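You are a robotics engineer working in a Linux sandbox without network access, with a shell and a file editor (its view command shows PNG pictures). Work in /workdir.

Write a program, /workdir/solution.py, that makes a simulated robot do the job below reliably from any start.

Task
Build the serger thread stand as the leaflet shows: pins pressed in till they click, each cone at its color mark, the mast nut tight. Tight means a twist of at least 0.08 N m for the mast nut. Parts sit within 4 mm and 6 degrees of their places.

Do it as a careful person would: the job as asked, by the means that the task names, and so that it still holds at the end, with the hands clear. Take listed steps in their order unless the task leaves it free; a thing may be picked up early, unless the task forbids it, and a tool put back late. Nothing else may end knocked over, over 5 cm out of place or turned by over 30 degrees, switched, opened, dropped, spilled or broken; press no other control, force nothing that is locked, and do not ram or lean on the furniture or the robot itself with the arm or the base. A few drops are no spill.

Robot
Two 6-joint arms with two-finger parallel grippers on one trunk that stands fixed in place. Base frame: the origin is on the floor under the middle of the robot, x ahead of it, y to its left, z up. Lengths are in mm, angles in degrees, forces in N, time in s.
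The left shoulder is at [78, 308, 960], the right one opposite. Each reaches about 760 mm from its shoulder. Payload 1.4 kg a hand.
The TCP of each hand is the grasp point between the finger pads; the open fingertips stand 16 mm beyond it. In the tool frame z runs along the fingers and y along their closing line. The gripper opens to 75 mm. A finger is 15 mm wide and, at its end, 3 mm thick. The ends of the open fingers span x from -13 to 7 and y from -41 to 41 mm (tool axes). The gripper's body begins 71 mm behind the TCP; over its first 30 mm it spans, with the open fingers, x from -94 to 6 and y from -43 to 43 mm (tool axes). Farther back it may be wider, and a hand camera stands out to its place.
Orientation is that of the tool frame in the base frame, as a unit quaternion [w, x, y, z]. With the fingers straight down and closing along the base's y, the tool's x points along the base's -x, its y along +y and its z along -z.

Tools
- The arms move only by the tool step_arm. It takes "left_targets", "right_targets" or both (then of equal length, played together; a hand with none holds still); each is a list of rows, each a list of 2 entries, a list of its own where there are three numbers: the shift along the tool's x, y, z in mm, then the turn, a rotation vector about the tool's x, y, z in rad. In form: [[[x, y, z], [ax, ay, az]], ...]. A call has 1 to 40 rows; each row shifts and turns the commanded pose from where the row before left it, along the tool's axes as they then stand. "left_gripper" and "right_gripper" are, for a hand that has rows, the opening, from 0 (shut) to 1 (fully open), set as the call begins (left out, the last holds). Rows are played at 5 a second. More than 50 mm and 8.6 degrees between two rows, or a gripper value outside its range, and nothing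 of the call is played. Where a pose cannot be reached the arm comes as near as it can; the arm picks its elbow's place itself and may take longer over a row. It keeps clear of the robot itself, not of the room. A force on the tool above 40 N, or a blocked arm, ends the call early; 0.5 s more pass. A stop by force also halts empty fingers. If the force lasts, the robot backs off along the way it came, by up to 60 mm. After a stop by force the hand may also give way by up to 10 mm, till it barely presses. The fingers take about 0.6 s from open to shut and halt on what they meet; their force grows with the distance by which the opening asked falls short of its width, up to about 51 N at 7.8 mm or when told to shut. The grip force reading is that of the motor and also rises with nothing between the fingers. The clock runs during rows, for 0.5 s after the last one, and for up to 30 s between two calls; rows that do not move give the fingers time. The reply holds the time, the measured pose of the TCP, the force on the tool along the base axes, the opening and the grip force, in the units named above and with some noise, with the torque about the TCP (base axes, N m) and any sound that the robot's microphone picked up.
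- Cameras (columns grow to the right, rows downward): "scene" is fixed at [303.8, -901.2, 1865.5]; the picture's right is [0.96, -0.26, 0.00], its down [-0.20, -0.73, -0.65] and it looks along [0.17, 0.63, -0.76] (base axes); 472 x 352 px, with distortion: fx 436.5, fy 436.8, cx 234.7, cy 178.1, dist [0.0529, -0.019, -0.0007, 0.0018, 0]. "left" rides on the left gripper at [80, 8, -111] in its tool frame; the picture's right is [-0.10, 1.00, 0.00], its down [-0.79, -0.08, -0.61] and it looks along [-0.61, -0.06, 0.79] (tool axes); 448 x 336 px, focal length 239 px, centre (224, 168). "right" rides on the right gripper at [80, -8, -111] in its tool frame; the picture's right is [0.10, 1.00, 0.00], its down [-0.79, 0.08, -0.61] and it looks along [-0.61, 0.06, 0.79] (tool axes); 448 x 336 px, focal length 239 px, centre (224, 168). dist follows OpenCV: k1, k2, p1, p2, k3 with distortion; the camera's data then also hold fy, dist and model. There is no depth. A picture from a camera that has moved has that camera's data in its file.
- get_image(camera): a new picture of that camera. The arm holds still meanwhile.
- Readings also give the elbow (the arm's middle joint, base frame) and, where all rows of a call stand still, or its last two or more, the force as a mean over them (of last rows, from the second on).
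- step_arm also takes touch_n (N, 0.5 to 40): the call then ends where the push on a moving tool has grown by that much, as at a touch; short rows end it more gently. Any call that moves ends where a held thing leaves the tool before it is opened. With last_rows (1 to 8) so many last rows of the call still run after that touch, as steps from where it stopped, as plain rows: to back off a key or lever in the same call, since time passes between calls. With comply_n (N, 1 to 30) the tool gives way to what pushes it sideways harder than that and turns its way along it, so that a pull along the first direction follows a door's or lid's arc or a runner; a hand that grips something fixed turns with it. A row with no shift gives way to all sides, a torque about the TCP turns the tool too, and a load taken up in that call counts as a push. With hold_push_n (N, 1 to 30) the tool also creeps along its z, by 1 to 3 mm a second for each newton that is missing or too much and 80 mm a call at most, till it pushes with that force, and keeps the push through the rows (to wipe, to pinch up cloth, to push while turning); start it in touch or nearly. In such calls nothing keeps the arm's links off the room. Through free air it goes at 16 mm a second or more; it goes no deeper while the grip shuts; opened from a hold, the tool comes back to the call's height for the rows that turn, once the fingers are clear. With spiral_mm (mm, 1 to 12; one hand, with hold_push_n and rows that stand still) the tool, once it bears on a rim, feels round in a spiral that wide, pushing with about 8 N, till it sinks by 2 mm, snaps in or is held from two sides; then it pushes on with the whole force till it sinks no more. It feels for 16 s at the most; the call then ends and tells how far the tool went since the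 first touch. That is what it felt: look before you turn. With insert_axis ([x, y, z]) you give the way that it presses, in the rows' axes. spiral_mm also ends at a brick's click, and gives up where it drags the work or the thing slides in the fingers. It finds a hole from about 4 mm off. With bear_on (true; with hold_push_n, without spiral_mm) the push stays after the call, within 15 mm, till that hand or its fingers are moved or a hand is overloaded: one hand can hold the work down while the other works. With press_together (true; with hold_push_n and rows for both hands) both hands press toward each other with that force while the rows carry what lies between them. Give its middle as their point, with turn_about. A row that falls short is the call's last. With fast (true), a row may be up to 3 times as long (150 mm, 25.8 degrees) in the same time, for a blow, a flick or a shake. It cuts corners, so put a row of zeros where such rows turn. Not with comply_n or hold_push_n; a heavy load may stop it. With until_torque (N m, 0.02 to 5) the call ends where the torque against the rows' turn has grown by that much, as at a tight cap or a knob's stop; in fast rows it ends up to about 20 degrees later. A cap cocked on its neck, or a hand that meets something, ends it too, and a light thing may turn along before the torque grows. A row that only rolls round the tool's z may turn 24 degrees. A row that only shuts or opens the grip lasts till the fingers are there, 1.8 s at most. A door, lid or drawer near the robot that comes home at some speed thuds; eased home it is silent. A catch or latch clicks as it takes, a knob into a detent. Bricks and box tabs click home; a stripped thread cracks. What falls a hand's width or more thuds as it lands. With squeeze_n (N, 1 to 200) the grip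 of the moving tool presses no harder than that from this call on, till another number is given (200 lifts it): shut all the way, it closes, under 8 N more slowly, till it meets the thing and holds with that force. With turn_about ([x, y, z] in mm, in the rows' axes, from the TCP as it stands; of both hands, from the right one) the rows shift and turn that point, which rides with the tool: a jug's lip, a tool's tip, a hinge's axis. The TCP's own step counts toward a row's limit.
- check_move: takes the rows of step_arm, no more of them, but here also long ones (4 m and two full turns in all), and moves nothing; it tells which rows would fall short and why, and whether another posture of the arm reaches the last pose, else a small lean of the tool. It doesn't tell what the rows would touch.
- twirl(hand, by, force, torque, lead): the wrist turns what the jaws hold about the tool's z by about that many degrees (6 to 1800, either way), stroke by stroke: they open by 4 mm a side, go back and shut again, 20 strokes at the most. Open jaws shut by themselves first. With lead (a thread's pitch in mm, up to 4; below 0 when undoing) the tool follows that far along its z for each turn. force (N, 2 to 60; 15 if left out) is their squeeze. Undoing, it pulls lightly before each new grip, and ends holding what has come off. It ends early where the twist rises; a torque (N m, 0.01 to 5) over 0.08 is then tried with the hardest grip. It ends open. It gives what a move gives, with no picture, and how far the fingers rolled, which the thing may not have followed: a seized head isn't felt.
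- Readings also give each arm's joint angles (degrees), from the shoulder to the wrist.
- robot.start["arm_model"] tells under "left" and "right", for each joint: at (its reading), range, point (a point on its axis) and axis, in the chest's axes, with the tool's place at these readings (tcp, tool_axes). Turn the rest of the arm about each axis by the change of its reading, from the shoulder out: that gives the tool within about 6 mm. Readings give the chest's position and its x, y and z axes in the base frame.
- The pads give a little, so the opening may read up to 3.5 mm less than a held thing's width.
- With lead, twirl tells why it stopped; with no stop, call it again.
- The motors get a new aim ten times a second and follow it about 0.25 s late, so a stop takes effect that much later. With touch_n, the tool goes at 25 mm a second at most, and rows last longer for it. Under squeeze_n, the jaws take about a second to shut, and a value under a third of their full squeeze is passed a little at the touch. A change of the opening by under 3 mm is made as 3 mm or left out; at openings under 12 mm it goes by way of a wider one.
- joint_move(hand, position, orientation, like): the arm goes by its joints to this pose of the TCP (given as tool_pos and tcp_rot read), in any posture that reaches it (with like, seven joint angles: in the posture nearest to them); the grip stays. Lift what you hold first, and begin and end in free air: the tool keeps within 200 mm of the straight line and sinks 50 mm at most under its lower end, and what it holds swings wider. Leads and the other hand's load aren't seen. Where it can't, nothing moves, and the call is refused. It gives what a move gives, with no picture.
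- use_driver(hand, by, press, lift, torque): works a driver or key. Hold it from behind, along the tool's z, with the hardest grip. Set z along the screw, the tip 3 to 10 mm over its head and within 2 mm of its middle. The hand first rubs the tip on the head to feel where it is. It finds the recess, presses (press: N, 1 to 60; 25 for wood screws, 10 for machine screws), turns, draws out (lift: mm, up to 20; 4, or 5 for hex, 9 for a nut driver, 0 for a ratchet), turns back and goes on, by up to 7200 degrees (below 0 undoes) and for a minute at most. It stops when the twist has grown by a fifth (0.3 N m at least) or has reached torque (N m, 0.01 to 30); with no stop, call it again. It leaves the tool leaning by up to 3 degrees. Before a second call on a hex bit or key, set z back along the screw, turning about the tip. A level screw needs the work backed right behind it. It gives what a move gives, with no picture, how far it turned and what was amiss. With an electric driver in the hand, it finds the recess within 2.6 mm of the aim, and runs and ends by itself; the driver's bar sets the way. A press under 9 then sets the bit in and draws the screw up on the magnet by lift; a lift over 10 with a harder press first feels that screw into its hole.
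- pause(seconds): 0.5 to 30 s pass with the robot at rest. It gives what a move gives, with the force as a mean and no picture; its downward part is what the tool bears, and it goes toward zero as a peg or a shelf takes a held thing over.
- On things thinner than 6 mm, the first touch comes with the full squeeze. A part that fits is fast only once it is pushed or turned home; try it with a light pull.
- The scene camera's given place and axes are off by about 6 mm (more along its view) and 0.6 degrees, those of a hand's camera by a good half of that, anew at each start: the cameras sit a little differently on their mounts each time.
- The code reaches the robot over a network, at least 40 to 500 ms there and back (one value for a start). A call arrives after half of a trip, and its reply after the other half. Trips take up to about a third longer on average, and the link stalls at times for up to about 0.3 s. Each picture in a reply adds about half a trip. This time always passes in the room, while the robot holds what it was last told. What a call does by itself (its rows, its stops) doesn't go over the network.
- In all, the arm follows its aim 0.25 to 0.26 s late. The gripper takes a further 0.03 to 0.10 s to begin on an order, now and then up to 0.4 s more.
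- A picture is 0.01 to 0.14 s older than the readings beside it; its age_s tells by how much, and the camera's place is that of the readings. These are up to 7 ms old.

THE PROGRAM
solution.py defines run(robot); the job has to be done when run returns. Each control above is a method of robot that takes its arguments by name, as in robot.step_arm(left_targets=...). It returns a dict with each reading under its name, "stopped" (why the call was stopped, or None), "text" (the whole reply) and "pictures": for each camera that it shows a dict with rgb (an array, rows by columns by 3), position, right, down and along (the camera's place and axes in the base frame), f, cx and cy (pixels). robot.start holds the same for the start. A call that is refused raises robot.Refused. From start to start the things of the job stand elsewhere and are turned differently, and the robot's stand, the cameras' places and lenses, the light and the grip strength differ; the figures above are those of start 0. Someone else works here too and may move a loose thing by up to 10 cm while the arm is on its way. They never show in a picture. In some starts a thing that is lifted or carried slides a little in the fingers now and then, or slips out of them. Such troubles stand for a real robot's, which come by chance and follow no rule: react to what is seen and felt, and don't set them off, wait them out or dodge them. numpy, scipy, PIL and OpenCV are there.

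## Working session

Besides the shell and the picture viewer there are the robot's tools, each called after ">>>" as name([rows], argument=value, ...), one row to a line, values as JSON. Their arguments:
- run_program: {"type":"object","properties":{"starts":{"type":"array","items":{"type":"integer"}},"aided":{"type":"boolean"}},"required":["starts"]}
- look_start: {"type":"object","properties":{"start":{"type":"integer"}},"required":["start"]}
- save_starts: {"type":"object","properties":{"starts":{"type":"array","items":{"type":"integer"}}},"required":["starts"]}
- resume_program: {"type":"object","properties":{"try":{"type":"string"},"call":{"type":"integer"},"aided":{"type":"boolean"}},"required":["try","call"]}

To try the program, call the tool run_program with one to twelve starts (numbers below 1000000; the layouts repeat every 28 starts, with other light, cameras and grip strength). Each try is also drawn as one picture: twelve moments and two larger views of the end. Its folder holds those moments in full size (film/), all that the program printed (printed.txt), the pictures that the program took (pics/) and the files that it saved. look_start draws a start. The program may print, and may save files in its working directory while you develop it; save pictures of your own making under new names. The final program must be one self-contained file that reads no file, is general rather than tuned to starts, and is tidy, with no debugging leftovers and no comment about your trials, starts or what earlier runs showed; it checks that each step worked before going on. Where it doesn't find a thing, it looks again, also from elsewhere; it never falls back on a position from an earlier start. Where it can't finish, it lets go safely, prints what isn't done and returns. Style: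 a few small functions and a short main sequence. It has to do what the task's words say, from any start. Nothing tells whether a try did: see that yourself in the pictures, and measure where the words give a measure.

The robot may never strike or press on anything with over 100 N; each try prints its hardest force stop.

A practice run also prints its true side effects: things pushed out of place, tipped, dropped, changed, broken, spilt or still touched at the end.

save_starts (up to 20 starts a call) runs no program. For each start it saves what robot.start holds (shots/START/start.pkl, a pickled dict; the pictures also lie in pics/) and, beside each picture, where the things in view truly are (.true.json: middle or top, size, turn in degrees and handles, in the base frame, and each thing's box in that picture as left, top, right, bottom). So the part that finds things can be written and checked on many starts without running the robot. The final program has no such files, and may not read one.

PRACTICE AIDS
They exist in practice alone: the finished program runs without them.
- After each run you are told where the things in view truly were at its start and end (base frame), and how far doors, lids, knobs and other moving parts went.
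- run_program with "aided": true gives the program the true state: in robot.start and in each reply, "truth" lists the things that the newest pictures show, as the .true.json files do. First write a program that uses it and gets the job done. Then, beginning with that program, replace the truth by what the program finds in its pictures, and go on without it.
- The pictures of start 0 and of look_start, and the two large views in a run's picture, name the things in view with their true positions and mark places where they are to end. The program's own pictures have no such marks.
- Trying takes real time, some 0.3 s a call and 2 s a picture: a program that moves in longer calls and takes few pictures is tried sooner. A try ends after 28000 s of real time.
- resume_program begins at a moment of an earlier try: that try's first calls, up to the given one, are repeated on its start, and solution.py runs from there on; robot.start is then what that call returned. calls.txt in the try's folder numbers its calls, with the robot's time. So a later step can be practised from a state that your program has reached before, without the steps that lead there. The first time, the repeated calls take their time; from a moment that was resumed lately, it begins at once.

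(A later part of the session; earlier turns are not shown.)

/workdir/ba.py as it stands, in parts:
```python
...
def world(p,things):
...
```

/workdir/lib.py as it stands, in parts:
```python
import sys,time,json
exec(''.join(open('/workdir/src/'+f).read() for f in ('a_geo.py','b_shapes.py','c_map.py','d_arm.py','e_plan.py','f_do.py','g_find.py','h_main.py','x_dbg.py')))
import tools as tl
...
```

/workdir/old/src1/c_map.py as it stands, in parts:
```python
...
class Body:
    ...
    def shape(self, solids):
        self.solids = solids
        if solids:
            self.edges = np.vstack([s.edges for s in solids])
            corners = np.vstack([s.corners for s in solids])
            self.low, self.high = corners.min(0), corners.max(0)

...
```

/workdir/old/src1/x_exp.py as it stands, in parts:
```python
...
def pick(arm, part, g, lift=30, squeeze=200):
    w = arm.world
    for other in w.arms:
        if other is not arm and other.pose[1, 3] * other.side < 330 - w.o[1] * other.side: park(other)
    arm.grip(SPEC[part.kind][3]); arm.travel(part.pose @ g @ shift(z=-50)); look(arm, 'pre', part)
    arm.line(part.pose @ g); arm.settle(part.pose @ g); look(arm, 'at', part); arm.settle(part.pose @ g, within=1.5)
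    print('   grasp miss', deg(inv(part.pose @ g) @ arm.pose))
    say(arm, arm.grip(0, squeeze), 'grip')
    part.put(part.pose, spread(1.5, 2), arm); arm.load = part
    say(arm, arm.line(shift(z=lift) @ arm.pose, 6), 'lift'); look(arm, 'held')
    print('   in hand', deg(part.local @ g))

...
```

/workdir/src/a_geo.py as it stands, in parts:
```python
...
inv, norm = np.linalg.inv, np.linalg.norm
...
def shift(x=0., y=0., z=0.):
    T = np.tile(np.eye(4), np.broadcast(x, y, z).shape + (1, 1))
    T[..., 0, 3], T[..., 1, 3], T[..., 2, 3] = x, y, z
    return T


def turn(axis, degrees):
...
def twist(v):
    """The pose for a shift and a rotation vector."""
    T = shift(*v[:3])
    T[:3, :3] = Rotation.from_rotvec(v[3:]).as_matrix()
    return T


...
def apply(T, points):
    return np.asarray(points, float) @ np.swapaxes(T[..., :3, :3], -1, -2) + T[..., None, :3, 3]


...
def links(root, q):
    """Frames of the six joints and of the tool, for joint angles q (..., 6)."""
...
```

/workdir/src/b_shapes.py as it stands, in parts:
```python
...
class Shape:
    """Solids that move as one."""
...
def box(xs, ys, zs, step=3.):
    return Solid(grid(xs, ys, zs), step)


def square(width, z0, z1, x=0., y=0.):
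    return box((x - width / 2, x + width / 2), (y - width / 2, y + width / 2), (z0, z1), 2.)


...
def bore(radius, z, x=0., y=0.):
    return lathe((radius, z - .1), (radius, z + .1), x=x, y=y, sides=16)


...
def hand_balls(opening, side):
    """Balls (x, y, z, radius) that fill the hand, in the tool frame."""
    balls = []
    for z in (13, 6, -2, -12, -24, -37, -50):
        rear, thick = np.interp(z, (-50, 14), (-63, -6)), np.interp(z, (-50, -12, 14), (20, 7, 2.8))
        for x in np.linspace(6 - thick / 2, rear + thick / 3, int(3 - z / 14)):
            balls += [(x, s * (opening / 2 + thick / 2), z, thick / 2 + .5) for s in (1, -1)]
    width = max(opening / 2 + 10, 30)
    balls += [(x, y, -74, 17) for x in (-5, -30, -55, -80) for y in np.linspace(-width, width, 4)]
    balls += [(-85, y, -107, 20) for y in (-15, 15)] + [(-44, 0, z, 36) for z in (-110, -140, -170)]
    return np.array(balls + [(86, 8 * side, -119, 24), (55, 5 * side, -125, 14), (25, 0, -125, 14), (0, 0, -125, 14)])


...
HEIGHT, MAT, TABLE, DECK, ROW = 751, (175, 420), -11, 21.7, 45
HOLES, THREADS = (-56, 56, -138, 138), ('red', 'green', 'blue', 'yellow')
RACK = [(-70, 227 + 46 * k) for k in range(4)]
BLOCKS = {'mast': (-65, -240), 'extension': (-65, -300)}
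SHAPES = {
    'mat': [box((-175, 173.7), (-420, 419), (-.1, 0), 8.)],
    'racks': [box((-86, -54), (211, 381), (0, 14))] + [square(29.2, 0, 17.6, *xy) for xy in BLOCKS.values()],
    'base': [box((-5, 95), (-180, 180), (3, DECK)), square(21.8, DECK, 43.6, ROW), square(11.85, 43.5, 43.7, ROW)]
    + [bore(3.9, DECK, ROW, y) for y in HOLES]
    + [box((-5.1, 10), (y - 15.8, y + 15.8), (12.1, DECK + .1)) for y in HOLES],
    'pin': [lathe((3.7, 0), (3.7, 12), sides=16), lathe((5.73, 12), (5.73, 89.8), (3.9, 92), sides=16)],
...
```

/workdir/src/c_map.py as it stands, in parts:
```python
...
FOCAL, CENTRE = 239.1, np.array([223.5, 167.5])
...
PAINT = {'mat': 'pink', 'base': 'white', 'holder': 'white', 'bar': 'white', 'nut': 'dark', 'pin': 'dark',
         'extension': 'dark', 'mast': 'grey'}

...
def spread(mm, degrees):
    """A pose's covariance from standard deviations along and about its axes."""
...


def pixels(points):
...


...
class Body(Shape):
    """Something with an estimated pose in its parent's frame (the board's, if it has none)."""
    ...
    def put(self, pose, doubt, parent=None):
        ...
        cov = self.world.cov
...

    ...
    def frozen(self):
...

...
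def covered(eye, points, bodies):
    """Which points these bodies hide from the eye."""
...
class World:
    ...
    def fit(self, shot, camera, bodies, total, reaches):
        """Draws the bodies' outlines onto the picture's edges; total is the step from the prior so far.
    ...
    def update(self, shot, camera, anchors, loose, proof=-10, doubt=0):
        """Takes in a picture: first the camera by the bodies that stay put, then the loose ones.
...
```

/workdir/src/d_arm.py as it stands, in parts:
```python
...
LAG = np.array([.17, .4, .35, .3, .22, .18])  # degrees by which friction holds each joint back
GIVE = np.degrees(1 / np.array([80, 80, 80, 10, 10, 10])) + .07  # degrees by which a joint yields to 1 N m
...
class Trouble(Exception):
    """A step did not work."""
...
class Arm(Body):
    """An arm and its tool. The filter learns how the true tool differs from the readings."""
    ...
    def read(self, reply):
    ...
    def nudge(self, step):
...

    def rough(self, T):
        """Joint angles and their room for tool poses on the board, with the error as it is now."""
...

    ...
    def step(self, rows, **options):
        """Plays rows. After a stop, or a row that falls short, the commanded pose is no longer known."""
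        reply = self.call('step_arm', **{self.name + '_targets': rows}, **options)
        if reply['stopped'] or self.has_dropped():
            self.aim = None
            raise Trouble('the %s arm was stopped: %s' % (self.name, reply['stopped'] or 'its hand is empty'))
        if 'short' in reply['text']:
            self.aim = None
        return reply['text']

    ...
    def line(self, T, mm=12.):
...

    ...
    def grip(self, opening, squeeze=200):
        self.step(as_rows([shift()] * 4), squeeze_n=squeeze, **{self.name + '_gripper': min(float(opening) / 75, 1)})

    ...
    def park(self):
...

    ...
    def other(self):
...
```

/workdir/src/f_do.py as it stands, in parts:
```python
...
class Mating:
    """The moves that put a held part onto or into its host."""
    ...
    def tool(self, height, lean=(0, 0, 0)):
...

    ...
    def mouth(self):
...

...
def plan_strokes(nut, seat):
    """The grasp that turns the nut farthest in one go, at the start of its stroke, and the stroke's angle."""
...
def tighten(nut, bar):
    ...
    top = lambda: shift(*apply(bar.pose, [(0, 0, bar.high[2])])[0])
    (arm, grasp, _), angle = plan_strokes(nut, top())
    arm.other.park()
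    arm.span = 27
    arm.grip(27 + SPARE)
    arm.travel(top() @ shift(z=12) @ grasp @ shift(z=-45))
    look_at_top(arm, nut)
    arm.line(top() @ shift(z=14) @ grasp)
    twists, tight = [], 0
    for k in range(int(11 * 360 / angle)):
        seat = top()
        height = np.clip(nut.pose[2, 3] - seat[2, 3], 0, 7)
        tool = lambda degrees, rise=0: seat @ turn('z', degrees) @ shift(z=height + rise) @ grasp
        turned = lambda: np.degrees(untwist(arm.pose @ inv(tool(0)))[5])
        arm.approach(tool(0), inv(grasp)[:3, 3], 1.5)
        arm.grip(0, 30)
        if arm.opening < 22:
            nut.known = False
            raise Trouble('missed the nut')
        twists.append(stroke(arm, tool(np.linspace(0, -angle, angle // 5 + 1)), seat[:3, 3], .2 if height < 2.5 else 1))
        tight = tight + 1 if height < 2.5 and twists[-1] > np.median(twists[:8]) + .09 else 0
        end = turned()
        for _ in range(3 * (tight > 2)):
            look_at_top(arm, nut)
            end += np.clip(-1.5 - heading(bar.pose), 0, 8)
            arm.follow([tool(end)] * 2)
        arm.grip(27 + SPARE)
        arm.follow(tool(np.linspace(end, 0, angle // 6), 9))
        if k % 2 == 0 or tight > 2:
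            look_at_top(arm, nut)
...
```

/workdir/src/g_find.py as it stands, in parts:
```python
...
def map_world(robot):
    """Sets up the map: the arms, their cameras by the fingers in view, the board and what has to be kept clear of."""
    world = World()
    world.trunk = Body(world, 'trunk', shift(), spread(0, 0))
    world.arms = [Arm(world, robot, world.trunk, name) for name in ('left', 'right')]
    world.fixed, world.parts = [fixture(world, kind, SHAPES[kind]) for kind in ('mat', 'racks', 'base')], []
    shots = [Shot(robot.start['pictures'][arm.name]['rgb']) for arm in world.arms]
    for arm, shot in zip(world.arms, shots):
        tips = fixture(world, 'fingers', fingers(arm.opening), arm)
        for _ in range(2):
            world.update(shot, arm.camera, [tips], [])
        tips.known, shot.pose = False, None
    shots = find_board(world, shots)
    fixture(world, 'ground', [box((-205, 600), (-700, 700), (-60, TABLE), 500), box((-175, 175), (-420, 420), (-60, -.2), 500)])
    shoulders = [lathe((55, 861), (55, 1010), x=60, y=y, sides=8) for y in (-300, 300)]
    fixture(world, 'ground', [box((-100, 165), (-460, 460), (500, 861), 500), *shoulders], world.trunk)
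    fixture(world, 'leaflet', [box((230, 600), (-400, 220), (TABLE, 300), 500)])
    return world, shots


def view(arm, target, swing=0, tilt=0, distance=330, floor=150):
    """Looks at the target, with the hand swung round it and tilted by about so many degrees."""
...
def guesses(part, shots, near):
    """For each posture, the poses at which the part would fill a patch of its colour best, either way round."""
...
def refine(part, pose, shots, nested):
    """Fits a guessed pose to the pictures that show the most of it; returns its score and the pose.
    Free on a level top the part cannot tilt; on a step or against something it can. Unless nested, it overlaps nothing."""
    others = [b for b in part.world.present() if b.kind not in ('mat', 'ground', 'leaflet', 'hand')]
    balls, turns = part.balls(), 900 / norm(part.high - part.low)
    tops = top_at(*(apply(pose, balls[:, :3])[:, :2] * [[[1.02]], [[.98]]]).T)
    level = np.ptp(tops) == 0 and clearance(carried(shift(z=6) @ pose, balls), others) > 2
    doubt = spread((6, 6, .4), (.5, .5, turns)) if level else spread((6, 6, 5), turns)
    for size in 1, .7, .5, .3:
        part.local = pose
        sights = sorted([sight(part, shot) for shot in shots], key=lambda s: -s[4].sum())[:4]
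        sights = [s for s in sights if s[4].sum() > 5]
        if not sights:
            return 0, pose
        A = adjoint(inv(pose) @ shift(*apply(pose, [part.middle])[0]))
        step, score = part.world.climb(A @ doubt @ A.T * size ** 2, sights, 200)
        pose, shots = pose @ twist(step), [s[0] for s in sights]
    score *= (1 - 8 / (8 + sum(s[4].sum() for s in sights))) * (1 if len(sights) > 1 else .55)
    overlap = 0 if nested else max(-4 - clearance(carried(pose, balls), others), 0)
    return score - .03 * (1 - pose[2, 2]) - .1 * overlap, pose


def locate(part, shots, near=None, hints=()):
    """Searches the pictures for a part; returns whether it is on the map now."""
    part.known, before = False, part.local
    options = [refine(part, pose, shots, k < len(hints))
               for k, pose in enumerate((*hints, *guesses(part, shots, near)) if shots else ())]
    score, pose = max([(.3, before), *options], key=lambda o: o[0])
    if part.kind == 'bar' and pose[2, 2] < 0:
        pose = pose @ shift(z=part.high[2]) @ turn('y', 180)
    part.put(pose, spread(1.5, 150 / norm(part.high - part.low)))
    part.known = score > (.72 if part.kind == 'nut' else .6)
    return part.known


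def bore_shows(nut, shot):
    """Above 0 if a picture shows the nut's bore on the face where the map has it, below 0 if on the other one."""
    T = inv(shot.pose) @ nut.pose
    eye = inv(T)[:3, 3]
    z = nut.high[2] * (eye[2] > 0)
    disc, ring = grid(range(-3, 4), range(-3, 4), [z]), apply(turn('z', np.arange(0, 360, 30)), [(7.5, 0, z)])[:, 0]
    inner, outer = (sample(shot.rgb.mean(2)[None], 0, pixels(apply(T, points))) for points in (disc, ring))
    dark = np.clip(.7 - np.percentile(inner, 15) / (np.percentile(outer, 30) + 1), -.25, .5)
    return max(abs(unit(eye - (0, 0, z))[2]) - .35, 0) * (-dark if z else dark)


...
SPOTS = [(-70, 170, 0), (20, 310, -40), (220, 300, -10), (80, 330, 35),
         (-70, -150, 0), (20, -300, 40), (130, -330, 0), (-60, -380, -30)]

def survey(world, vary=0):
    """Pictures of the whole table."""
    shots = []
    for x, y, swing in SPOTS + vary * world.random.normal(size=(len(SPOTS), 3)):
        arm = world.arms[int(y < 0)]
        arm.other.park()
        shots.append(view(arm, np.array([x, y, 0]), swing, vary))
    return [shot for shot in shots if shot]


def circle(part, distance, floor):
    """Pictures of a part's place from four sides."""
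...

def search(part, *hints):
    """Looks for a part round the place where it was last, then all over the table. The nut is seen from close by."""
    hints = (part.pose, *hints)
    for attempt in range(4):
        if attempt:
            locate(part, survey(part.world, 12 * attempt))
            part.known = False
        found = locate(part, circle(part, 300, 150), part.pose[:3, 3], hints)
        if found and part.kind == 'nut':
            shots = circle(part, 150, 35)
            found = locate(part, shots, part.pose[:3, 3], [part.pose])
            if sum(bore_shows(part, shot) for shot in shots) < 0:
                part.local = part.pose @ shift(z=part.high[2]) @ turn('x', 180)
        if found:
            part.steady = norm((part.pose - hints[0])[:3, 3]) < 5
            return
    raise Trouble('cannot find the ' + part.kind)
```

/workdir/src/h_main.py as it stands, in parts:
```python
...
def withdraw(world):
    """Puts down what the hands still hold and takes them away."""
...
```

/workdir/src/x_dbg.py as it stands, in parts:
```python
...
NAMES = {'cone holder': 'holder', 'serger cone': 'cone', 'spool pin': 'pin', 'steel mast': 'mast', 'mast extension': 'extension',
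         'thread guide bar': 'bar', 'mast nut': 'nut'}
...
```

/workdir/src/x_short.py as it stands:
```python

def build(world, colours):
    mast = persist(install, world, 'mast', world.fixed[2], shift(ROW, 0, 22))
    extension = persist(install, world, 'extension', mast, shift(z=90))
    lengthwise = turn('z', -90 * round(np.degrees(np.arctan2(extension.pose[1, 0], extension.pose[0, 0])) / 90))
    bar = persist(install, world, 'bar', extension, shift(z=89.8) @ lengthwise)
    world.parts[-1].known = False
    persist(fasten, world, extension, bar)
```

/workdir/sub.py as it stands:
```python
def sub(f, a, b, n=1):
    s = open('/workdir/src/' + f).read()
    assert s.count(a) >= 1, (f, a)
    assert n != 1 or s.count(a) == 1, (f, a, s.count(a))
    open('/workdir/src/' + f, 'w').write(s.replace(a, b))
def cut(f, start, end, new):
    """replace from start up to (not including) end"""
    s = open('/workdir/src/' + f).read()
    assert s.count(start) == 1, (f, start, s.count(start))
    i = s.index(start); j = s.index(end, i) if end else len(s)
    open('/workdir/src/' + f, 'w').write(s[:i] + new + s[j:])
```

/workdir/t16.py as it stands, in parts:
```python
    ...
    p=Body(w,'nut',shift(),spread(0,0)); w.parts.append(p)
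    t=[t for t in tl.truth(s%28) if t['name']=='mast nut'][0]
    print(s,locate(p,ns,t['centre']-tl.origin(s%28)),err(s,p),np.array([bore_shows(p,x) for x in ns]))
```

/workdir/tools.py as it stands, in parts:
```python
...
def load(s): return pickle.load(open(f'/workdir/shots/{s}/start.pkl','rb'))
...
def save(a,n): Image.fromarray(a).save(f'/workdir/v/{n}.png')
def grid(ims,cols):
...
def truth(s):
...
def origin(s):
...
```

```bash
cd /workdir && grep -h " locate nut" runs/028_start72/printed.txt | sed -e 's/ locate nut dark//' -e 's/axis//' | awk '{$1=$1};1' | cut -c1-100 | pr -2 -t -w 150 | head -16;  sed -n '/ fetch bar/,/Trouble/p' runs/028_start78/printed.txt | head -8| cut -c1-330; sed -n '/ strokes/,$p' runs/028_start78/printed.txt | tail -26 | grep -v look | cut -c1-260;  grep -h "#" runs/028_start*/printed.txt | grep -E "^ +#" | cut -c1-250 | awk '{$1="";print}' | sort | uniq -c | sort -rn | head
```

```text
False [0.48 0.47 0.46] [317. 528. -3.] [ 0. 0. -1.] e1052.9		   True [0.82 0.44 0.33] [49. 1. 30.] [ 0.74 -0.47 -0.48] e464.4
False [0.46 0.43 0.42] [295. 509. -4.] [0. 0. 1.] e1026.1		   True [0.95 0.6 0.56] [45. 3. 26.] [-0.67 0.32 0.67] e464.4
False [0.6 0.58 0.5 ] [43. 4. 34.] [-0.05 0.99 -0.1 ] e465.4		   False [] [45. 3. 26.] [-0.67 0.32 0.67] e464.4
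False [0.48 0.42 0.13] [46. 1. 30.] [ 0.69 -0.06 -0.72] e463.1		   False [0.55 0.49 0.49] [45. 3. 32.] [-0.16 0.98 0.07] e464.7
False [0.51 0.44 0.44] [229. 139. 2.] [-0.06 -1. 0.02] e666.6		   True [1.01 0.54 0.53] [47. 4. 27.] [-0.71 0.31 0.63] e465.5
False [0.66 0.57 0.48] [194. 108. -6.] [0.58 0.05 0.81] e622.3		   False [] [47. 4. 27.] [-0.71 0.31 0.63] e465.5
True [0.77 0.42 0.34] [47. 5. 32.] [-0.87 -0.46 0.15] e467.6		   False [0.48 0.47 0.43] [46. 2. 32.] [-0.21 0.97 0.11] e464.4
False [0.56 0.5 0.5 ] [-72. 53. 2.] [ 0.9 0.35 -0.24] e487.5		   True [0.92 0.6 0.47] [50. 2. 30.] [-0.82 0.41 0.39] e465.0
False [0.44 0.44 0.27] [-68. 54. -1.] [ 0.85 -0. -0.53] e489.5		   False [] [50. 2. 30.] [-0.82 0.41 0.39] e465.0
False [0.65 0.51 0.5 ] [45. 4. 33.] [ 0.04 -0.03 1. ] e465.8		   False [0.65 0.58 0.54] [40. -3. 35.] [ 0.99 0.08 -0.08] e457.3
False [0.68 0.48 0.39] [-73. 52. -0.] [ 0.96 -0.28 -0.07] e486.4	   True [1.02 0.69 0.47] [44. 3. 27.] [-0.55 0.26 0.8 ] e463.8
False [0.45 0.42 0.41] [284. 543. -3.] [-0. 0.01 1. ] e1053.2		   False [] [44. 3. 27.] [-0.55 0.26 0.8 ] e463.8
False [0.33 0.33 0.21] [378. 480. 2.] [-0.18 0.98 0. ] e1036.5		   True [1. 0.51 0.41] [45. 3. 25.] [-0.6 0.07 0.8 ] e464.4
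True [0.79 0.53 0.49] [ 9. 449. -24.] [-0.21 -0.22 0.95] e891.2		   False [] [45. 3. 25.] [-0.6 0.07 0.8 ] e464.4
False [0.51 0.5 0.44] [-39. 338. 7.] [-0.62 -0.78 0.03] e774.9		   False [0.56 0.45 0.41] [45. 5. 34.] [-0.33 0.94 -0.03] e466.5
True [0.85 0.48 0.46] [-60. 347. -3.] [-0.24 -0.32 0.92] e782.0		   True [0.99 0.5 0.43] [45. 3. 27.] [-0.7 0.28 0.66] e464.5
 fetch bar [-152.  -47.    3.] score 0.45 right at [  0. 101.  10.] dir [-0.   -0.74 -0.67] w 20 ->  
  look 24 #112 right tool [-0.23 -0.03  0.55 -0.    0.15 -0.04] mat 0.38 racks 0.75 base 0.90 | bar m0.99 s192 e2.6 [ 0.51  1.08 -2.25 -0.57 -0.62 -0.15] | low pin m0.44 s19 e0.3 | low pin m0.39 s18 e0.1 | low cone m0.36 s33 e2.0
  look 25 #115 right tool [ 0.53  0.79  0.17 -0.15  0.1   0.14] mat 0.77 racks 0.62 base 0.77 | bar m0.81 s144 e1.7 [ 0.15 -0.86 -0.46 -0.34 -0.18 -0.05] | low cone m0.24 s22 e2.0
  look 26 #119 right tool [ 0.24  0.29 -0.06 -0.01 -0.01  0.06] mat 0.86 racks 0.69 base 0.68 | bar m0.84 s136 e1.0 [ 0.17 -0.54 -0.39  0.16 -0.36  0.07]
      #120 step_arm: stopped in row 2 (right hand): the force on the tool passed its limit at 40 N (the readings are from after the stop); the commanded pose is now the measured one | 
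Trouble: the right arm was stopped: stopped in row 2 (right hand): the force on the tool passed its limit at 40 N (the readings are from after the stop); the commanded pose is now the measured one
 fetch bar [-153.  -47.    0.] score 0.41 right at [ 0. 32. 17.] dir [-0. -0. -1.] w 20 -> left at [ -0. -97.   6.] dir [ 0.    0.67 -0.74] w 20 [-37.   4. 183.]
  look 27 #132 right tool [-0.12 -0.33  0.02  0.1  -0.05  0.01] mat 0.93 base 0.96 | bar m1.00 s291 e0.3 [-0.16 -0.94 -0.09  0.09 -0.66 -0.13] | low cone m0.15 s19 e1.9
    stroke #496 torque [0.06, 0.01, 0.05] twist 0.03 miss [-0.53  0.21  0.08  0.5   0.27 -0.17] open 25.7
    top: nut [ 44.47  -0.21 214.66] bar [ 44.82  -0.19 201.36] heading -8.7
    stroke #504 torque [0.01, 0.04, -0.01] twist -0.06 miss [-0.49 -0.43  1.68  0.44  0.18 -0.15] open 25.7
    stroke #511 torque [0.03, 0.03, 0.06] twist 0.04 miss [ 0.61  0.53  0.96  0.7   0.5  -0.49] open 25.4
    top: nut [ 44.43  -0.33 214.26] bar [ 44.61  -0.27 201.46] heading -8.0
    stroke #518 torque [0.04, 0.03, 0.04] twist 0.03 miss [-0.61 -0.52 -0.5   0.71  0.68 -0.84] open 25.4
    stroke #525 torque [0.01, 0.02, 0.07] twist 0.06 miss [-0.43  0.64  0.81  0.4   0.55 -0.55] open 25.4
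    top: nut [ 44.49  -0.38 213.52] bar [ 44.15  -0.44 201.47] heading -7.9
    stroke #532 torque [0.03, -0.04, 0.16] twist 0.17 miss [ 0.25  0.41  1.65  0.27  0.89 -1.19] open 25.7
    stroke #538 torque [-0.01, -0.04, 0.14] twist 0.15 miss [ 2.3   0.49 -1.04  0.25  1.35 -1.32] open 26.1
    top: nut [ 44.95   0.02 213.48] bar [ 44.66  -0.06 201.5 ] heading -0.2
    stroke #545 torque [0.01, 0.01, 0.13] twist 0.17 miss [-0.8   0.22 -0.05  0.22  0.59 -0.75] open 26.1
    top: nut [ 46.39   0.19 213.94] bar [ 45.76   1.19 201.44] heading -0.7
    top: nut [ 45.47   0.03 213.98] bar [ 45.45   1.06 201.51] heading -11.6
    top: nut [ 45.    -0.06 213.85] bar [ 44.98   0.68 201.52] heading -4.7
    top: nut [ 45.11   0.36 213.82] bar [ 45.42   0.64 201.51] heading -1.5
The stand is built.
                                                                                                                                                                                                                                                                    
      1  step_arm: stopped in row 2 (right hand): the force on the tool passed its limit at 40 N (the readings are from after the stop); the commanded pose is now the measured one |
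```

```bash
cd /workdir && sed -n '/ strokes/,$p' runs/028_start56/printed.txt | grep stroke | tail -4 | cut -c1-200; grep -E "^  look [4-8] " runs/028_start72/printed.txt | cut -c1-150; python - <<'E'
from tools import *
import glob
ims=[np.array(Image.open(f'runs/028_start{s}/o{i:03d}.jpg')) for s,i in ((78,25),(78,26),(72,4),(72,5),(72,6),(72,7))]
g=grid(ims,3); g=cv2.resize(g,None,fx=1800/g.shape[1],fy=1800/g.shape[1],interpolation=cv2.INTER_AREA); save(g,'a')
E
```

```text
    stroke #405 torque [0.0, -0.07, -0.02] twist -0.01 miss [ 1.91 -1.98  0.6   0.05  0.31 -0.09] open 25.8
    stroke #410 torque [0.04, -0.02, 0.32] twist 0.31 miss [ 2.99  0.52 -0.94 -1.18  0.69 -1.15] open 25.8
    stroke #416 torque [-0.02, 0.06, 0.25] twist 0.20 miss [ 3.35 -0.81 -3.47 -0.59  0.86 -1.1 ] open 25.8
    stroke #421 torque [0.03, -0.06, 0.27] twist 0.40 miss [ 3.49 -0.2  -2.5  -0.54  0.94 -1.26] open 25.8
  look 4 #21 right tool [ 5.    6.24  0.63  0.93  2.65 -2.89] mat 0.93 racks 0.68 base 0.93
  look 5 #24 right tool [ 0.03  3.24  2.53 -1.42 -0.1   0.51] mat 0.92 racks 0.70 base 0.84 | low pin m0.33 s24 e0.2
  look 6 #27 right tool [ 2.54 -2.79  0.28  0.09  0.24  0.07] mat 0.78 base 0.99
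  look 7 #30 right tool [ 1.81  0.87 -0.37 -0.2  -0.12 -0.11] mat 0.95 racks 0.87 base 0.78
  look 8 #35 left tool [ 0. -0.  0.  0. -0. -0.] mat 0.95 racks 0.87 base 0.78
```

View /workdir/v/a.png

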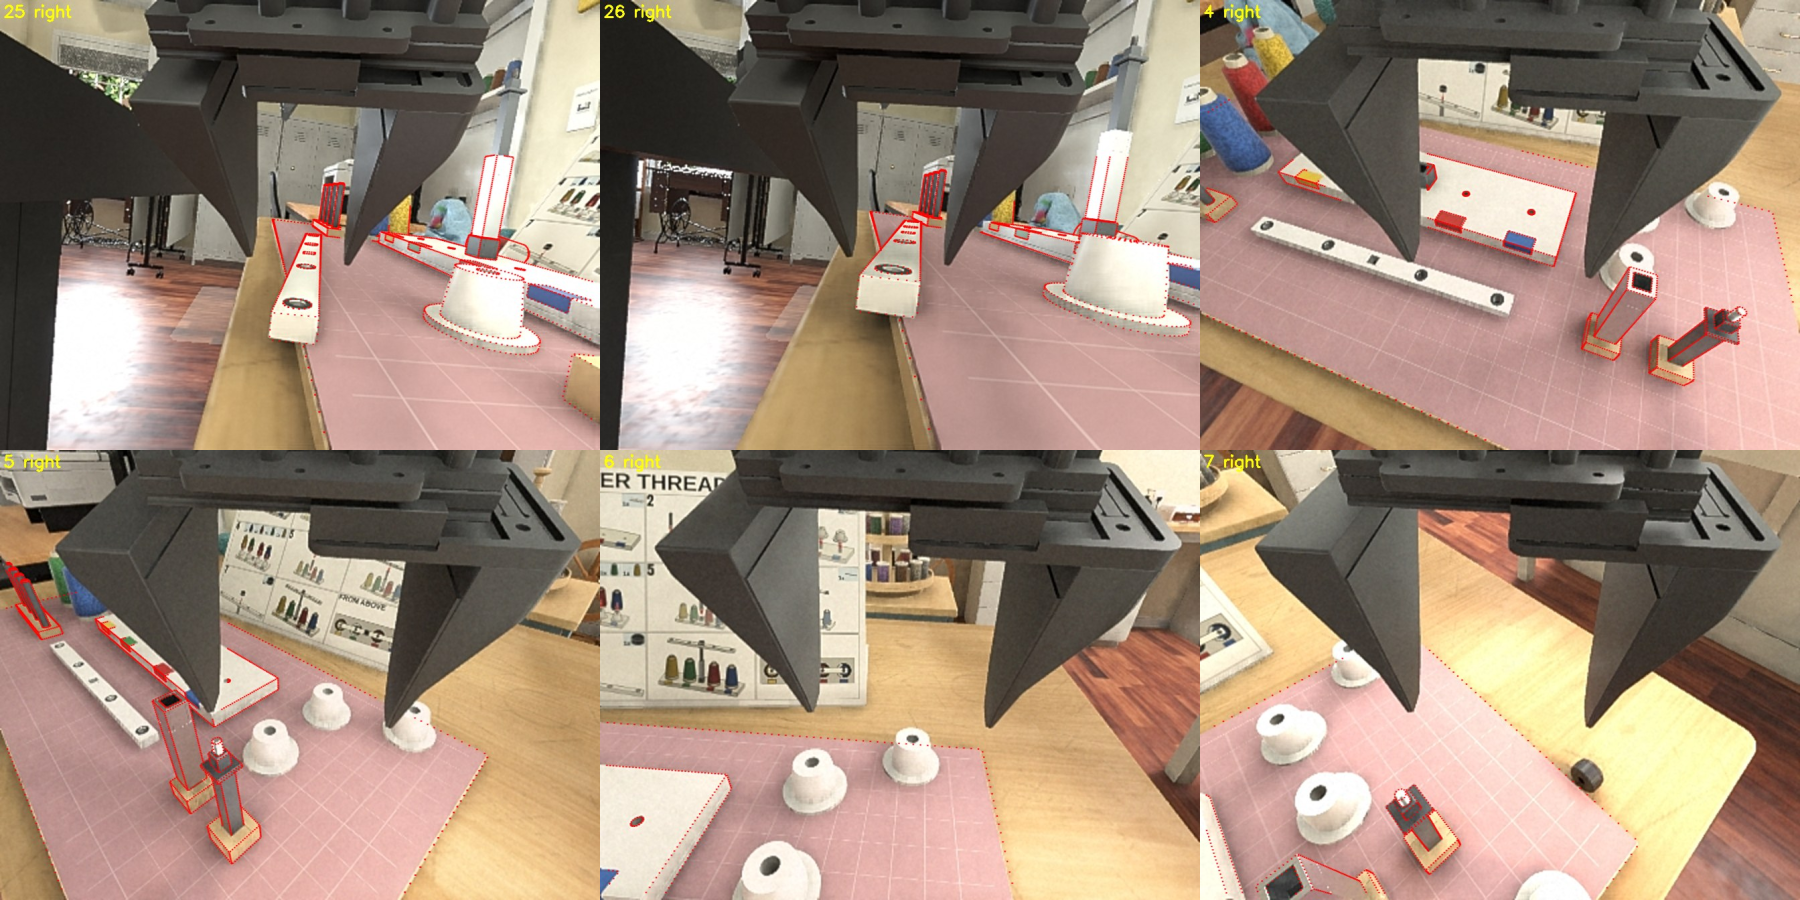

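```bash
cd /workdir && python - <<'E'
from sub import *
sub('b_shapes.py', "(86, 8 * side, -119, 24)", "(86, 8 * side, -117, 31)")
sub('b_shapes.py', '''    'base': [box((-5, 95), (-180, 180), (3, DECK)), square(21.8, DECK, 43.6, ROW), square(11.85, 43.5, 43.7, ROW)]
    + [bore(3.9, DECK, ROW, y) for y in HOLES]
''', '''    'socket': [square(21.8, DECK, 43.6, ROW), square(11.85, 43.5, 43.7, ROW)],
    'base': [box((-5, 95), (-180, 180), (3, DECK))] + [bore(3.9, DECK, ROW, y) for y in HOLES]
''')
sub('c_map.py', "'extension': 'dark', 'mast': 'grey'}", "'extension': 'dark', 'socket': 'dark', 'mast': 'grey'}")
sub('g_find.py', "for kind in ('mat', 'racks', 'base')], []", "for kind in ('mat', 'racks', 'base', 'socket')], []")
sub('h_main.py', "'mast', world.fixed[2],", "'mast', world.fixed[3],")
sub('x_short.py', "'mast', world.fixed[2],", "'mast', world.fixed[3],")
sub('d_arm.py', "if 'short' in reply['text']:", "if 'short' in reply['text'] or 'commanded pose' in reply['text']:")
sub('g_find.py', "- .1 * overlap", "- .15 * overlap")
cut('g_find.py', "def locate(part", "def bore_shows", '''def candidates(part, shots, near=None, hints=()):
    """The scores and poses of what may be the part in these pictures, the best first."""
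    part.known, before = False, part.local
    poses = (*hints, *guesses(part, shots, near)) if shots else ()
    options = [refine(part, pose, shots, k < len(hints)) for k, pose in enumerate(poses)]
    return sorted([(.3, before), *options], key=lambda o: -o[0])


def locate(part, *where):
    """Searches the pictures for a part; returns whether it is on the map now."""
    score, pose = candidates(part, *where)[0]
    if part.kind == 'bar' and pose[2, 2] < 0:
        pose = pose @ shift(z=part.high[2]) @ turn('y', 180)
    part.put(pose, spread(1.5, 150 / norm(part.high - part.low)))
    part.known = score > (.72 if part.kind == 'nut' else .6)
    return part.known


''')
cut('g_find.py', "def search(part", None, '''def places(part):
    """Where to look for a part: where it was last, then at the likeliest spots of ever new surveys."""
    yield part.pose
    for vary in 12, 24, 36:
        tried = []
        for _, pose in candidates(part, survey(part.world, vary)):
            if len(tried) < 3 and all(norm((pose - other)[:3, 3]) > 80 for other in tried):
                tried.append(pose)
                yield pose


def search(part, *hints):
    """Finds a part that is not on the map. The nut is then seen from close by, to tell which way up it is."""
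    last = part.pose
    for place in places(part):
        part.local = place
        if locate(part, circle(part, 300, 150), place[:3, 3], (last, *hints)) and part.kind == 'nut':
            shots = circle(part, 150, 35)
            locate(part, shots, part.pose[:3, 3], [part.pose])
            if sum(bore_shows(part, shot) for shot in shots) < 0:
                part.local = part.pose @ shift(z=part.high[2]) @ turn('x', 180)
        if part.known:
            part.steady = norm((part.pose - last)[:3, 3]) < 5
            return
    part.local = last
    raise Trouble('cannot find the ' + part.kind)
''')
sub('f_do.py', "twists, tight = [], 0", "twists, tight, squeeze = [], 0, 27")
sub('f_do.py', "arm.grip(0, 30)", "arm.grip(0, squeeze)")
sub('f_do.py', '''        tight = tight + 1 if height < 2.5 and twists[-1] > np.median(twists[:8]) + .09 else 0
''', '''        rise = (twists[-1] - np.median(twists[:8])) * (height < 2.5)
        tight = tight + 1 if rise > .09 else 0
        squeeze += 8 * (rise < .17 and (tight > 0 or k * angle > 7.5 * 360))
''')
E
cat > t26.py <<'E'
from lib import *
import types
class R: pass
r=R(); r.start=tl.load(0); w,_=map_world(r)
def travel(arm,T):
    x,y,z,ww=Rotation.from_matrix((T:=links(arm.root,arm.rough(T)[0])[-1])[:3,:3]).as_quat(); n=arm.name
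    arm.read({n+'_tcp_rot':[ww,x,y,z],n+'_tool_pos':T[:3,3],n+'_contact_force':[0,0,0],n+'_joint angles':0,n+'_wrist_torque':0,n+'_opening':75})
Arm.travel=travel
def look(arm): return types.SimpleNamespace(pose=arm.camera.pose,hands=[a.frozen() for a in w.arms])
X=np.arange(-190,341,40); Y=np.arange(-520,521,40); P=grid(X,Y,[8])
def cover(spots):
    global SPOTS; SPOTS=spots; out=[]
    for bx,by in ((415,-70),(415,130),(490,30),(565,-70),(565,130),(465,30),(515,-20),(565,-70)):
        w.trunk.local=shift(-bx,-by,-751); n=0
        for s in survey(w):
            p=apply(inv(s.pose),P); n=n+((abs(pixels(p)-CENTRE)<CENTRE-8).all(1)&(p[:,2]>0)&(p[:,2]<520)&~covered(s.pose[:3,3],P,s.hands))
        out.append(n.reshape(len(X),len(Y)))
    return np.array(out)
for spots in SPOTS, SPOTS+[(-110,-400,40),(-90,400,-20)], SPOTS+[(-110,-440,20),(-110,360,0),(200,-400,-20),(280,330,-30)]:
    o=cover(spots); print('\n'.join(''.join(str(min(v,9)) for v in a[::-1])+'   '+''.join(str(min(int(v),9)) for v in b[::-1]) for a,b in zip(o.min(0)[::-1],np.median(o,0)[::-1])));print()
E
export OMP_NUM_THREADS=1 OPENBLAS_NUM_THREADS=1; python t26.py
```

```text
Traceback (most recent call last):
  File "/workdir/t26.py", line 20, in <module>
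    o=cover(spots); print('\n'.join(''.join(str(min(v,9)) for v in a[::-1])+'   '+''.join(str(min(int(v),9)) for v in b[::-1]) for a,b in zip(o.min(0)[::-1],np.median(o,0)[::-1])));print()
  File "/workdir/t26.py", line 15, in cover
    for s in survey(w):
             ~~~~~~^^^
  File "<string>", line 1440, in survey
  File "<string>", line 1293, in view
  File "<string>", line 904, in look
  File "<string>", line 724, in snap
AttributeError: 'R' object has no attribute 'get_image'
```

```bash
cd /workdir && sed -i -e 's/^X=np.arange/import lib; lib.look=look\nX=np.arange/' -e 's/global SPOTS; SPOTS=spots/lib.SPOTS=spots/' t26.py && export OMP_NUM_THREADS=1 OPENBLAS_NUM_THREADS=1; python t26.py
```

```text
110011111011011110001110000   122221122112211110122222110
112011112111111100012210000   123332222122222211122222111
123211112111111111112211100   233332223222122212122232111
023311123321111111112221111   233333233332112222333332221
012322233332111232233232211   233343333442222333333333332
012223333321121233232232222   123343333443222333333333332
001222223212111123333332222   112333333432112233344433322
111232222111111112334332110   112333333221222123444443321
111233212111011222233321110   111333332222212223444332111
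111122222222011222233221100   111233233333222333343331111
110002222222223223333211110   111122223344444433333311110
000001122233323322221111110   010001222333344443332211111
000000012222233222100011111   000000112233333332210011111
000000000111222100000000001   000000011122222211100001111

110111111111011100001111000   112211122211221110022222110
112011112111111110011112100   123321222111222211122222111
123211122211111110111122111   233432233221122222222222221
123221123321111222121222111   233442233422112323223232221
023322233332101232233232221   234444333443222333333333332
012323333321012233233233332   123454433443232333334343333
012332223211111123334333333   123444444432232233445544333
112433223222211112344443221   123444333222222224455553332
111444222222101112233431111   222444433333333234455443222
212243223322111233333332211   222344334444333443444442222
121112222322212323333322211   222233333444444444444422222
111111232223333322332222211   122112333444345444333322222
001111122323233222211122211   111111223333333443211122221
000000001011222111111111101   000011122112222222111111111

222122232111001101112231111   233322233322222111233333211
223222233112211111122332111   234433233232322222233333222
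223322233332222022122332211   344533244332233223333343222
133333244432221122232332222   344544344543223333443344332
013233344422212222443333332   134554445554323334444444442
012333444422012232333354433   023555555554333444344455553
011322345321112233333344432   123444445442222445444455554
111342223222211222344443211   123444443322222244545444434
111343323222001223344332210   122444433233322334444343222
111234323332122222333332210   222344333333333334454442221
111112323332222222332222211   222323344454444444444432221
111111223332233332332222222   111112333444444443343222222
111111122222332222211122222   111111223334333333321122222
000111001011222100000001101   111111111122222121211111222
```

```bash
cd /workdir && python - <<'E'
from sub import *
cut('g_find.py', "SPOTS = ", "def survey", '''SPOTS = [(-70, 170, 0), (-110, 360, 0), (20, 310, -40), (220, 300, -10), (80, 330, 35),
         (-70, -150, 0), (20, -300, 40), (200, -400, -20), (130, -330, 0), (-60, -380, -30), (-110, -440, 20)]


''')
E
cat t7.py | cut -c1-260; cat t19.py | cut -c1-260
```

```text
import sys,time
exec(''.join(open('src/'+f).read() for f in ('a_geo.py','b_shapes.py','c_map.py','d_arm.py','e_plan.py','x_dbg.py')))
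import tools as tl
class R: pass
def mk(s):
    r=R(); r.start=tl.load(s); o=tl.origin(s); w=World()
    w.trunk=Body(w,'trunk',shift(*-o),spread(3,.3)); w.arms=[Arm(w,r,w.trunk,n) for n in ('left','right')]
    w.fixed=[Body(w,k,shift(),spread(0,0)) for k in ('mat','racks','base')]
    g=Body(w,'ground',shift(),spread(0,0)); Shape.__init__(g,[box((-205,600),(-700,700),(-60,TABLE),500),box((-175,175),(-420,420),(-60,0),500),box((-100-o[0],165-o[0]),(-460-o[1],460-o[1]),(-200,110),500)])
    w.parts=[]
    for t in tl.truth(s):
        k=NAMES.get(t['name'])
        if k in (None,'pin','extension'): continue
        h=Shape(SHAPES[k]).high[2]; c=t['centre']-o
        T=shift(*c)@turn('z',t['yaw']+90 if k=='bar' else 0)
        if k=='cone' and t['tilt']>5: T=T@turn('z',t['yaw']%180-90)
        if t['tilt']>5: T=T@(turn('y',t['tilt']) if c[0]>170 else turn('x',t['tilt']))
        w.parts.append(Body(w,k,T@shift(z=-h/2),spread(0,0)))
    w.parts+=[Body(w,'pin',shift(*xy,2),spread(0,0)) for xy in RACK]+[Body(w,'extension',shift(*BLOCKS['extension']),spread(0,0))]
    return w
def desc(p):
    if p is None: return 'NONE'
    return '%.2f %s%s'%(p.score,p.first.arm.name[0],'>' if p.second else '')
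if __name__=='__main__':
  for s in map(int,sys.argv[1:]):
    w=mk(s); t0=time.time(); out=[]
    ys=[-56,56,-138,138]
    jobs=[('pin',shift(ROW,y,DECK-12),20,30) for y in ys]+[('holder',shift(ROW,y,DECK),90,0) for y in ys]+[('cone',shift(ROW,y,DECK+4),86,0) for y in ys]+[('mast',shift(ROW,0,22),32,0),('extension',shift(ROW,0,112),30,0),('bar',shift(ROW,0,201.8),32,0),('nut',
    for kind,goal,rise,force in jobs:
        free=[p for p in w.parts if p.kind==kind and not p.done]
        if kind=='cone': free=sorted(free,key=lambda p:p.pose[0,3])[:1]
        there=ratings(free[0],goal,rise,force)
        opts=[(p,ratings(p,p.pose,30)) for p in free]
        p,here=max(opts,key=lambda o:(max(q.score for q in plan_direct(o[0],o[1],there)),max(h.max() for h in o[1])))
        pl=plan(p,here,there); txt=desc(pl)
        if pl.score<.35:
            sc,f,rest=plan_relay(p,here,there); txt+=' (here %.2f %.2f there %.2f %.2f; relay %.2f %s)'%(here[0].max(),here[1].max(),there[0].max(),there[1].max(),sc,desc(f))
        out.append(kind[0]+' '+txt); p.local=goal; p.done=True
    print(s,'%.0fs'%(time.time()-t0),' | '.join(out),flush=True)
from t7 import *
for s in map(int,sys.argv[1:]):
    w=mk(s); t0=time.time()
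    p=max([q for q in w.parts if q.kind=='cone'],key=lambda q:q.pose[0,3])
    k=0
    for q in w.parts:
        if q is not p and q.kind=='cone': q.local=shift(ROW,HOLES[k],DECK+4); k+=1
    for q,y in zip([q for q in w.parts if q.kind=='pin'],HOLES): q.local=shift(ROW,y,DECK-12)
    goal=shift(ROW,138,DECK+4)
    there=ratings(p,goal,86,5); here=ratings(p,p.pose,30); pl=plan(p,here,there); t1=time.time()
    sc,f,rest=plan_relay(p,here,there)
    print(s,'here %.2f there %.2f %.2f'%(here[0].max(),there[0].max(),there[1].max()),desc(pl),pl.first.tool[:3,3].round(),pl.first.tool[:3,2],'relay %.2f'%sc,desc(f),'%.0fs %.0fs'%(t1-t0,time.time()-t1),flush=True)
```

```bash
cd /workdir && cat > dry.py <<'E'
import lib, types
from lib import *
class Fake:
    class Refused(Exception): pass
    def __init__(s,start):
        s.start=start; s.r=dict(start); s.r.update(stopped=None,text='snap'); s.rows=0
    def put(s,n,T):
        x,y,z,w=Rotation.from_matrix(T[:3,:3]).as_quat(); s.r[n+'_tool_pos']=T[:3,3].tolist(); s.r[n+'_tcp_rot']=[w,x,y,z]
    def joint_move(s,**k): return s.r
    def pause(s,**k): return s.r
    def check_move(s,**k): return {'text':''}
    def step_arm(s,**k):
        for a in s.w.arms:
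            if a.name+'_targets' in k:
                T=a.reading; s.rows+=len(k[a.name+'_targets'])
                for r in k[a.name+'_targets']: T=T@twist(np.r_[r[0],r[1]])
                s.put(a.name,T)
                if a.name+'_gripper' in k: s.r[a.name+'_opening']=k[a.name+'_gripper']*75 or a.span-1
        return s.r
def mk(s):
    r=Fake(tl.load(s)); o=tl.origin(s); w,_=map_world(r); r.w=w; w.trunk.local=shift(*-o)
    for a in w.arms: a.error*=0; a.nudge(0)
    w.parts+=[Body(w,'pin',shift(*xy,2),spread(0,0)) for xy in RACK]+[Body(w,k,shift(*xy),spread(0,0)) for k,xy in BLOCKS.items()]
    cols=iter(np.random.default_rng(s).permutation(THREADS))
    for t in sorted(tl.truth(s),key=lambda t:t['name']=='mast nut'):
        k=NAMES.get(t['name'])
        if k in (None,'pin','extension','mast'): continue
        h=Shape(SHAPES[k]).high[2]; c=t['centre']-o
        T=shift(*c)@turn('z',t['yaw']+90 if k=='bar' else 0)
        if k=='cone' and t['tilt']>5: T=T@turn('z',t['yaw']%180-90)
        if t['tilt']>5: T=T@(turn('y',t['tilt']) if c[0]>170 else turn('x',t['tilt']))
        w.parts.append(Body(w,k,T@shift(z=-h/2),spread(0,0)))
        if k=='cone': w.parts[-1].colour=str(next(cols))
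    return w
lib.LAG=LAG*0; lib.GIVE=GIVE
lib.look=lambda arm,*l: types.SimpleNamespace(pose=arm.camera.pose)
lib.watch=lambda *a:None
def engage(m):
    m.arm.travel(m.tool(m.fit.rim+25)); m.arm.line(m.tool(m.fit.rim+4))
    if m.part.kind in('bar','nut'):
        OUT.append('v%d'%(view(m.arm.other,m.mouth(),0,45,250,m.mouth()[2]+20) is not None)); m.arm.other.park()
Mating.engage=engage; Mating.lower=lambda m:m.arm.line(m.tool(0))
def search(p,*h):
    OUT.append('c%d%d'%(len(circle(p,300,150)),len(circle(p,150,35)))); p.known=True
lib.search=search
def tighten(nut,bar):
    seat=shift(*nut.pose[:3,3]); (arm,g,_),a=plan_strokes(nut,seat); arm.other.park(); arm.travel(seat@shift(z=12)@g@shift(z=-45)); OUT.append('t%d/%.1f'%(a,g[2,2]))
lib.tighten=tighten
wrap_f=lib.fetch
def fetch(p,how):
    OUT.append('%s%.0f%s'%(p.kind[0],how.score*100,'>' if how.second else '')); return wrap_f(p,how)
lib.fetch=fetch
_pd=lib.put_down
def put_down(a,r): OUT.append('R'); return _pd(a,r)
lib.put_down=put_down
_rt=Arm.routes
if __name__=='__main__':
  for s in map(int,sys.argv[1:]):
    OUT=[]; w=mk(s); t0=time.time(); lib.print=lambda *a:OUT.append('[%s]'%' '.join(map(str,a)))
    try: build(w,THREADS); withdraw(w)
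    except Trouble as t: OUT.append('FAIL %s'%t)
    print(s,len(w.parts),'%.0fs'%(time.time()-t0),' '.join(OUT),flush=True)
E
export OMP_NUM_THREADS=1 OPENBLAS_NUM_THREADS=1; (python dry.py $(seq 0 13) > dry0.txt 2>&1 & python dry.py $(seq 14 27) > dry1.txt 2>&1; wait); cat dry0.txt dry1.txt | cut -c1-330
```

```text
Still running in the background as job /tmp/bash_jobs.1000/cae6935ab622 (pid 7344).
```

```bash
cd /workdir && cat dry0.txt dry1.txt | cut -c1-260
```

```text
0 16 31s p81 p90 p75 p96 h89 h83 h83 h87 R h87 c90 c93 c94 R c97 c95 m90 e90 b37> v1 c44 n71 v1 t75/-0.4
1 16 37s p83 p98 p81 p97 h89 h82 h84 h79 R h90 c92 c96 c79 c96 m90 e91 b37> v1 c44 n72 v1 t75/-0.6
2 16 91s p98 p99 p95 p99 h91 h83 h91 h90 R h91 c98 [Trouble: cannot reach the cone] [Trouble: cannot reach the cone] [Trouble: cannot reach the cone] [Trouble: cannot reach the cone] [Trouble: cannot reach the cone] [Trouble: cannot reach the cone] [Trouble: c
3 16 45s p98 p100 p95 p99 h91 h87 h91 h92 R h75 c61> c99 c94 c99 m91 e91 b40> v1 c44 n72 v1 t105/-0.7
4 16 47s p97 p99 p91 p98 h92 h89 h91 h80 c95 c98 c64> c99 m93 e95 b39> v1 c44 n74 v1 t105/-0.7
5 16 48s p95 p99 p82 p98 h91 h87 h88 h79 c58> c98 c83 c98 m91 e93 b38> v1 c44 n77 v1 t90/-0.7
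6 16 90s p98 p98 p86 p98 h89 h61 h87 h88 R h91 c96 c98 [Trouble: cannot reach the cone] [Trouble: cannot reach the cone] [Trouble: cannot reach the cone] [Trouble: cannot reach the cone] [Trouble: cannot reach the cone] [Trouble: cannot reach the cone] [Troubl
7 16 48s p99 p100 p97 p99 h88 h75 h88 h88 R h72 c98 c98 c96 c54> R c90 m86 e86 b38> v1 c44 n58 v1 t105/-0.8
8 16 99s p97 p99 p85 p99 h92 h87 h88 h86 R h89 [Trouble: cannot reach the cone] [Trouble: cannot reach the cone] [Trouble: cannot reach the cone] [Trouble: cannot reach the cone] [Trouble: cannot reach the cone] [Trouble: cannot reach the cone] [Trouble: canno
9 16 42s p98 p100 p95 p99 h91 h88 h90 h74 c97 c98 c91 c99 m91 e91 b39> v1 c42 n66 v1 t105/-0.7
10 16 74s p97 p99 p85 p99 h92 h90 h91 h81 [Trouble: cannot reach the cone] [Trouble: cannot reach the cone] [Trouble: cannot reach the cone] [Trouble: cannot reach the cone] [Trouble: cannot reach the cone] [Trouble: cannot reach the cone] [Trouble: cannot rea
11 16 42s p98 p99 p95 p99 h89 h83 h91 h89 R h91 c95 c99 c46> c99 m83 e84 b40> v1 c44 n65 v1 t105/-0.7
12 16 30s p98 p98 p86 p97 h89 h88 h89 h89 R h91 c87 c97 c90 c96 m84 e81 b36> v1 c44 n64 v0 t90/-0.6
13 16 31s p95 p99 p82 p98 h91 h87 h91 h75 c89 c99 c85 c98 m91 e93 b38> v1 c43 n69 v1 t90/-0.7
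14 16 31s p96 p98 p78 p99 h90 h83 h86 h88 R h91 c94 c94 c86 c98 m87 e88 b35> v1 c44 n69 v1 t75/-0.6
15 16 47s p98 p98 p86 p98 h89 h62 h86 h89 R h91 c97 c29> c90 c97 m84 e81 b37> v1 c44 n64 v0 t90/-0.6
16 16 39s p85 p76 p81 p95 h89 h84 h81 h87 R h88 c87 c93 c71 R c96 c94 m91 e91 b34> v1 c44 n76 v1 t75/-0.6
17 16 46s p97 p99 p85 p99 h93 h89 h91 h76 c95 c98 c85 c99 m93 e95 b41> v1 c43 n71 v1 t105/-0.7
18 16 39s p95 p99 p82 p98 h91 h88 h94 h80 c93 c98 c84 c95 m91 e93 b37> v1 c44 n71 v1 t90/-0.7
19 16 45s p98 p100 p95 p99 h93 h87 h90 h79 c97 c99 c94 c99 m91 e91 b39> v1 c44 n72 v1 t105/-0.7
20 16 34s p83 p98 p81 p97 h90 h82 h84 h74 c92 c96 c83 c96 m90 e91 b36> v1 c44 n72 v1 t75/-0.6
21 16 36s p83 p98 p81 p97 h89 h86 h88 h89 R h87 c91 c97 c83 c97 m90 e91 b35> v1 c44 n68 v1 t75/-0.6
22 16 43s p97 p99 p88 p99 h91 h86 h91 h66 c95 c98 c88 c53> m87 e90 b39> v1 c44 n76 v1 t90/-0.7
23 16 38s p98 p98 p86 p98 h88 h86 R h91 h81 h85 R h91 c95 c96 c91 c98 m84 e81 b36> v1 c44 n64 v0 t90/-0.6
24 16 46s p96 p98 p78 p99 h87 h78 h86 h78 R h91 c87 c97 c86 c98 m87 e88 b38> v1 c44 n28> v1 t75/-0.6
25 16 46s p97 p99 p85 p99 h91 h90 h91 h89 c93 c98 c85 c99 m93 e95 b40> v1 c43 n73 v1 t105/-0.7
26 16 40s p83 p98 p81 p97 h90 h82 h85 h79 R h91 c77 c95 c82 c97 m90 e91 b37> v1 c44 n70 v1 t75/-0.6
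27 16 44s p98 p99 p95 p99 h92 h86 h91 h90 R h89 c97 c52> c93 c99 m83 e84 b37> v1 c42 n64 v1 t105/-0.7
```

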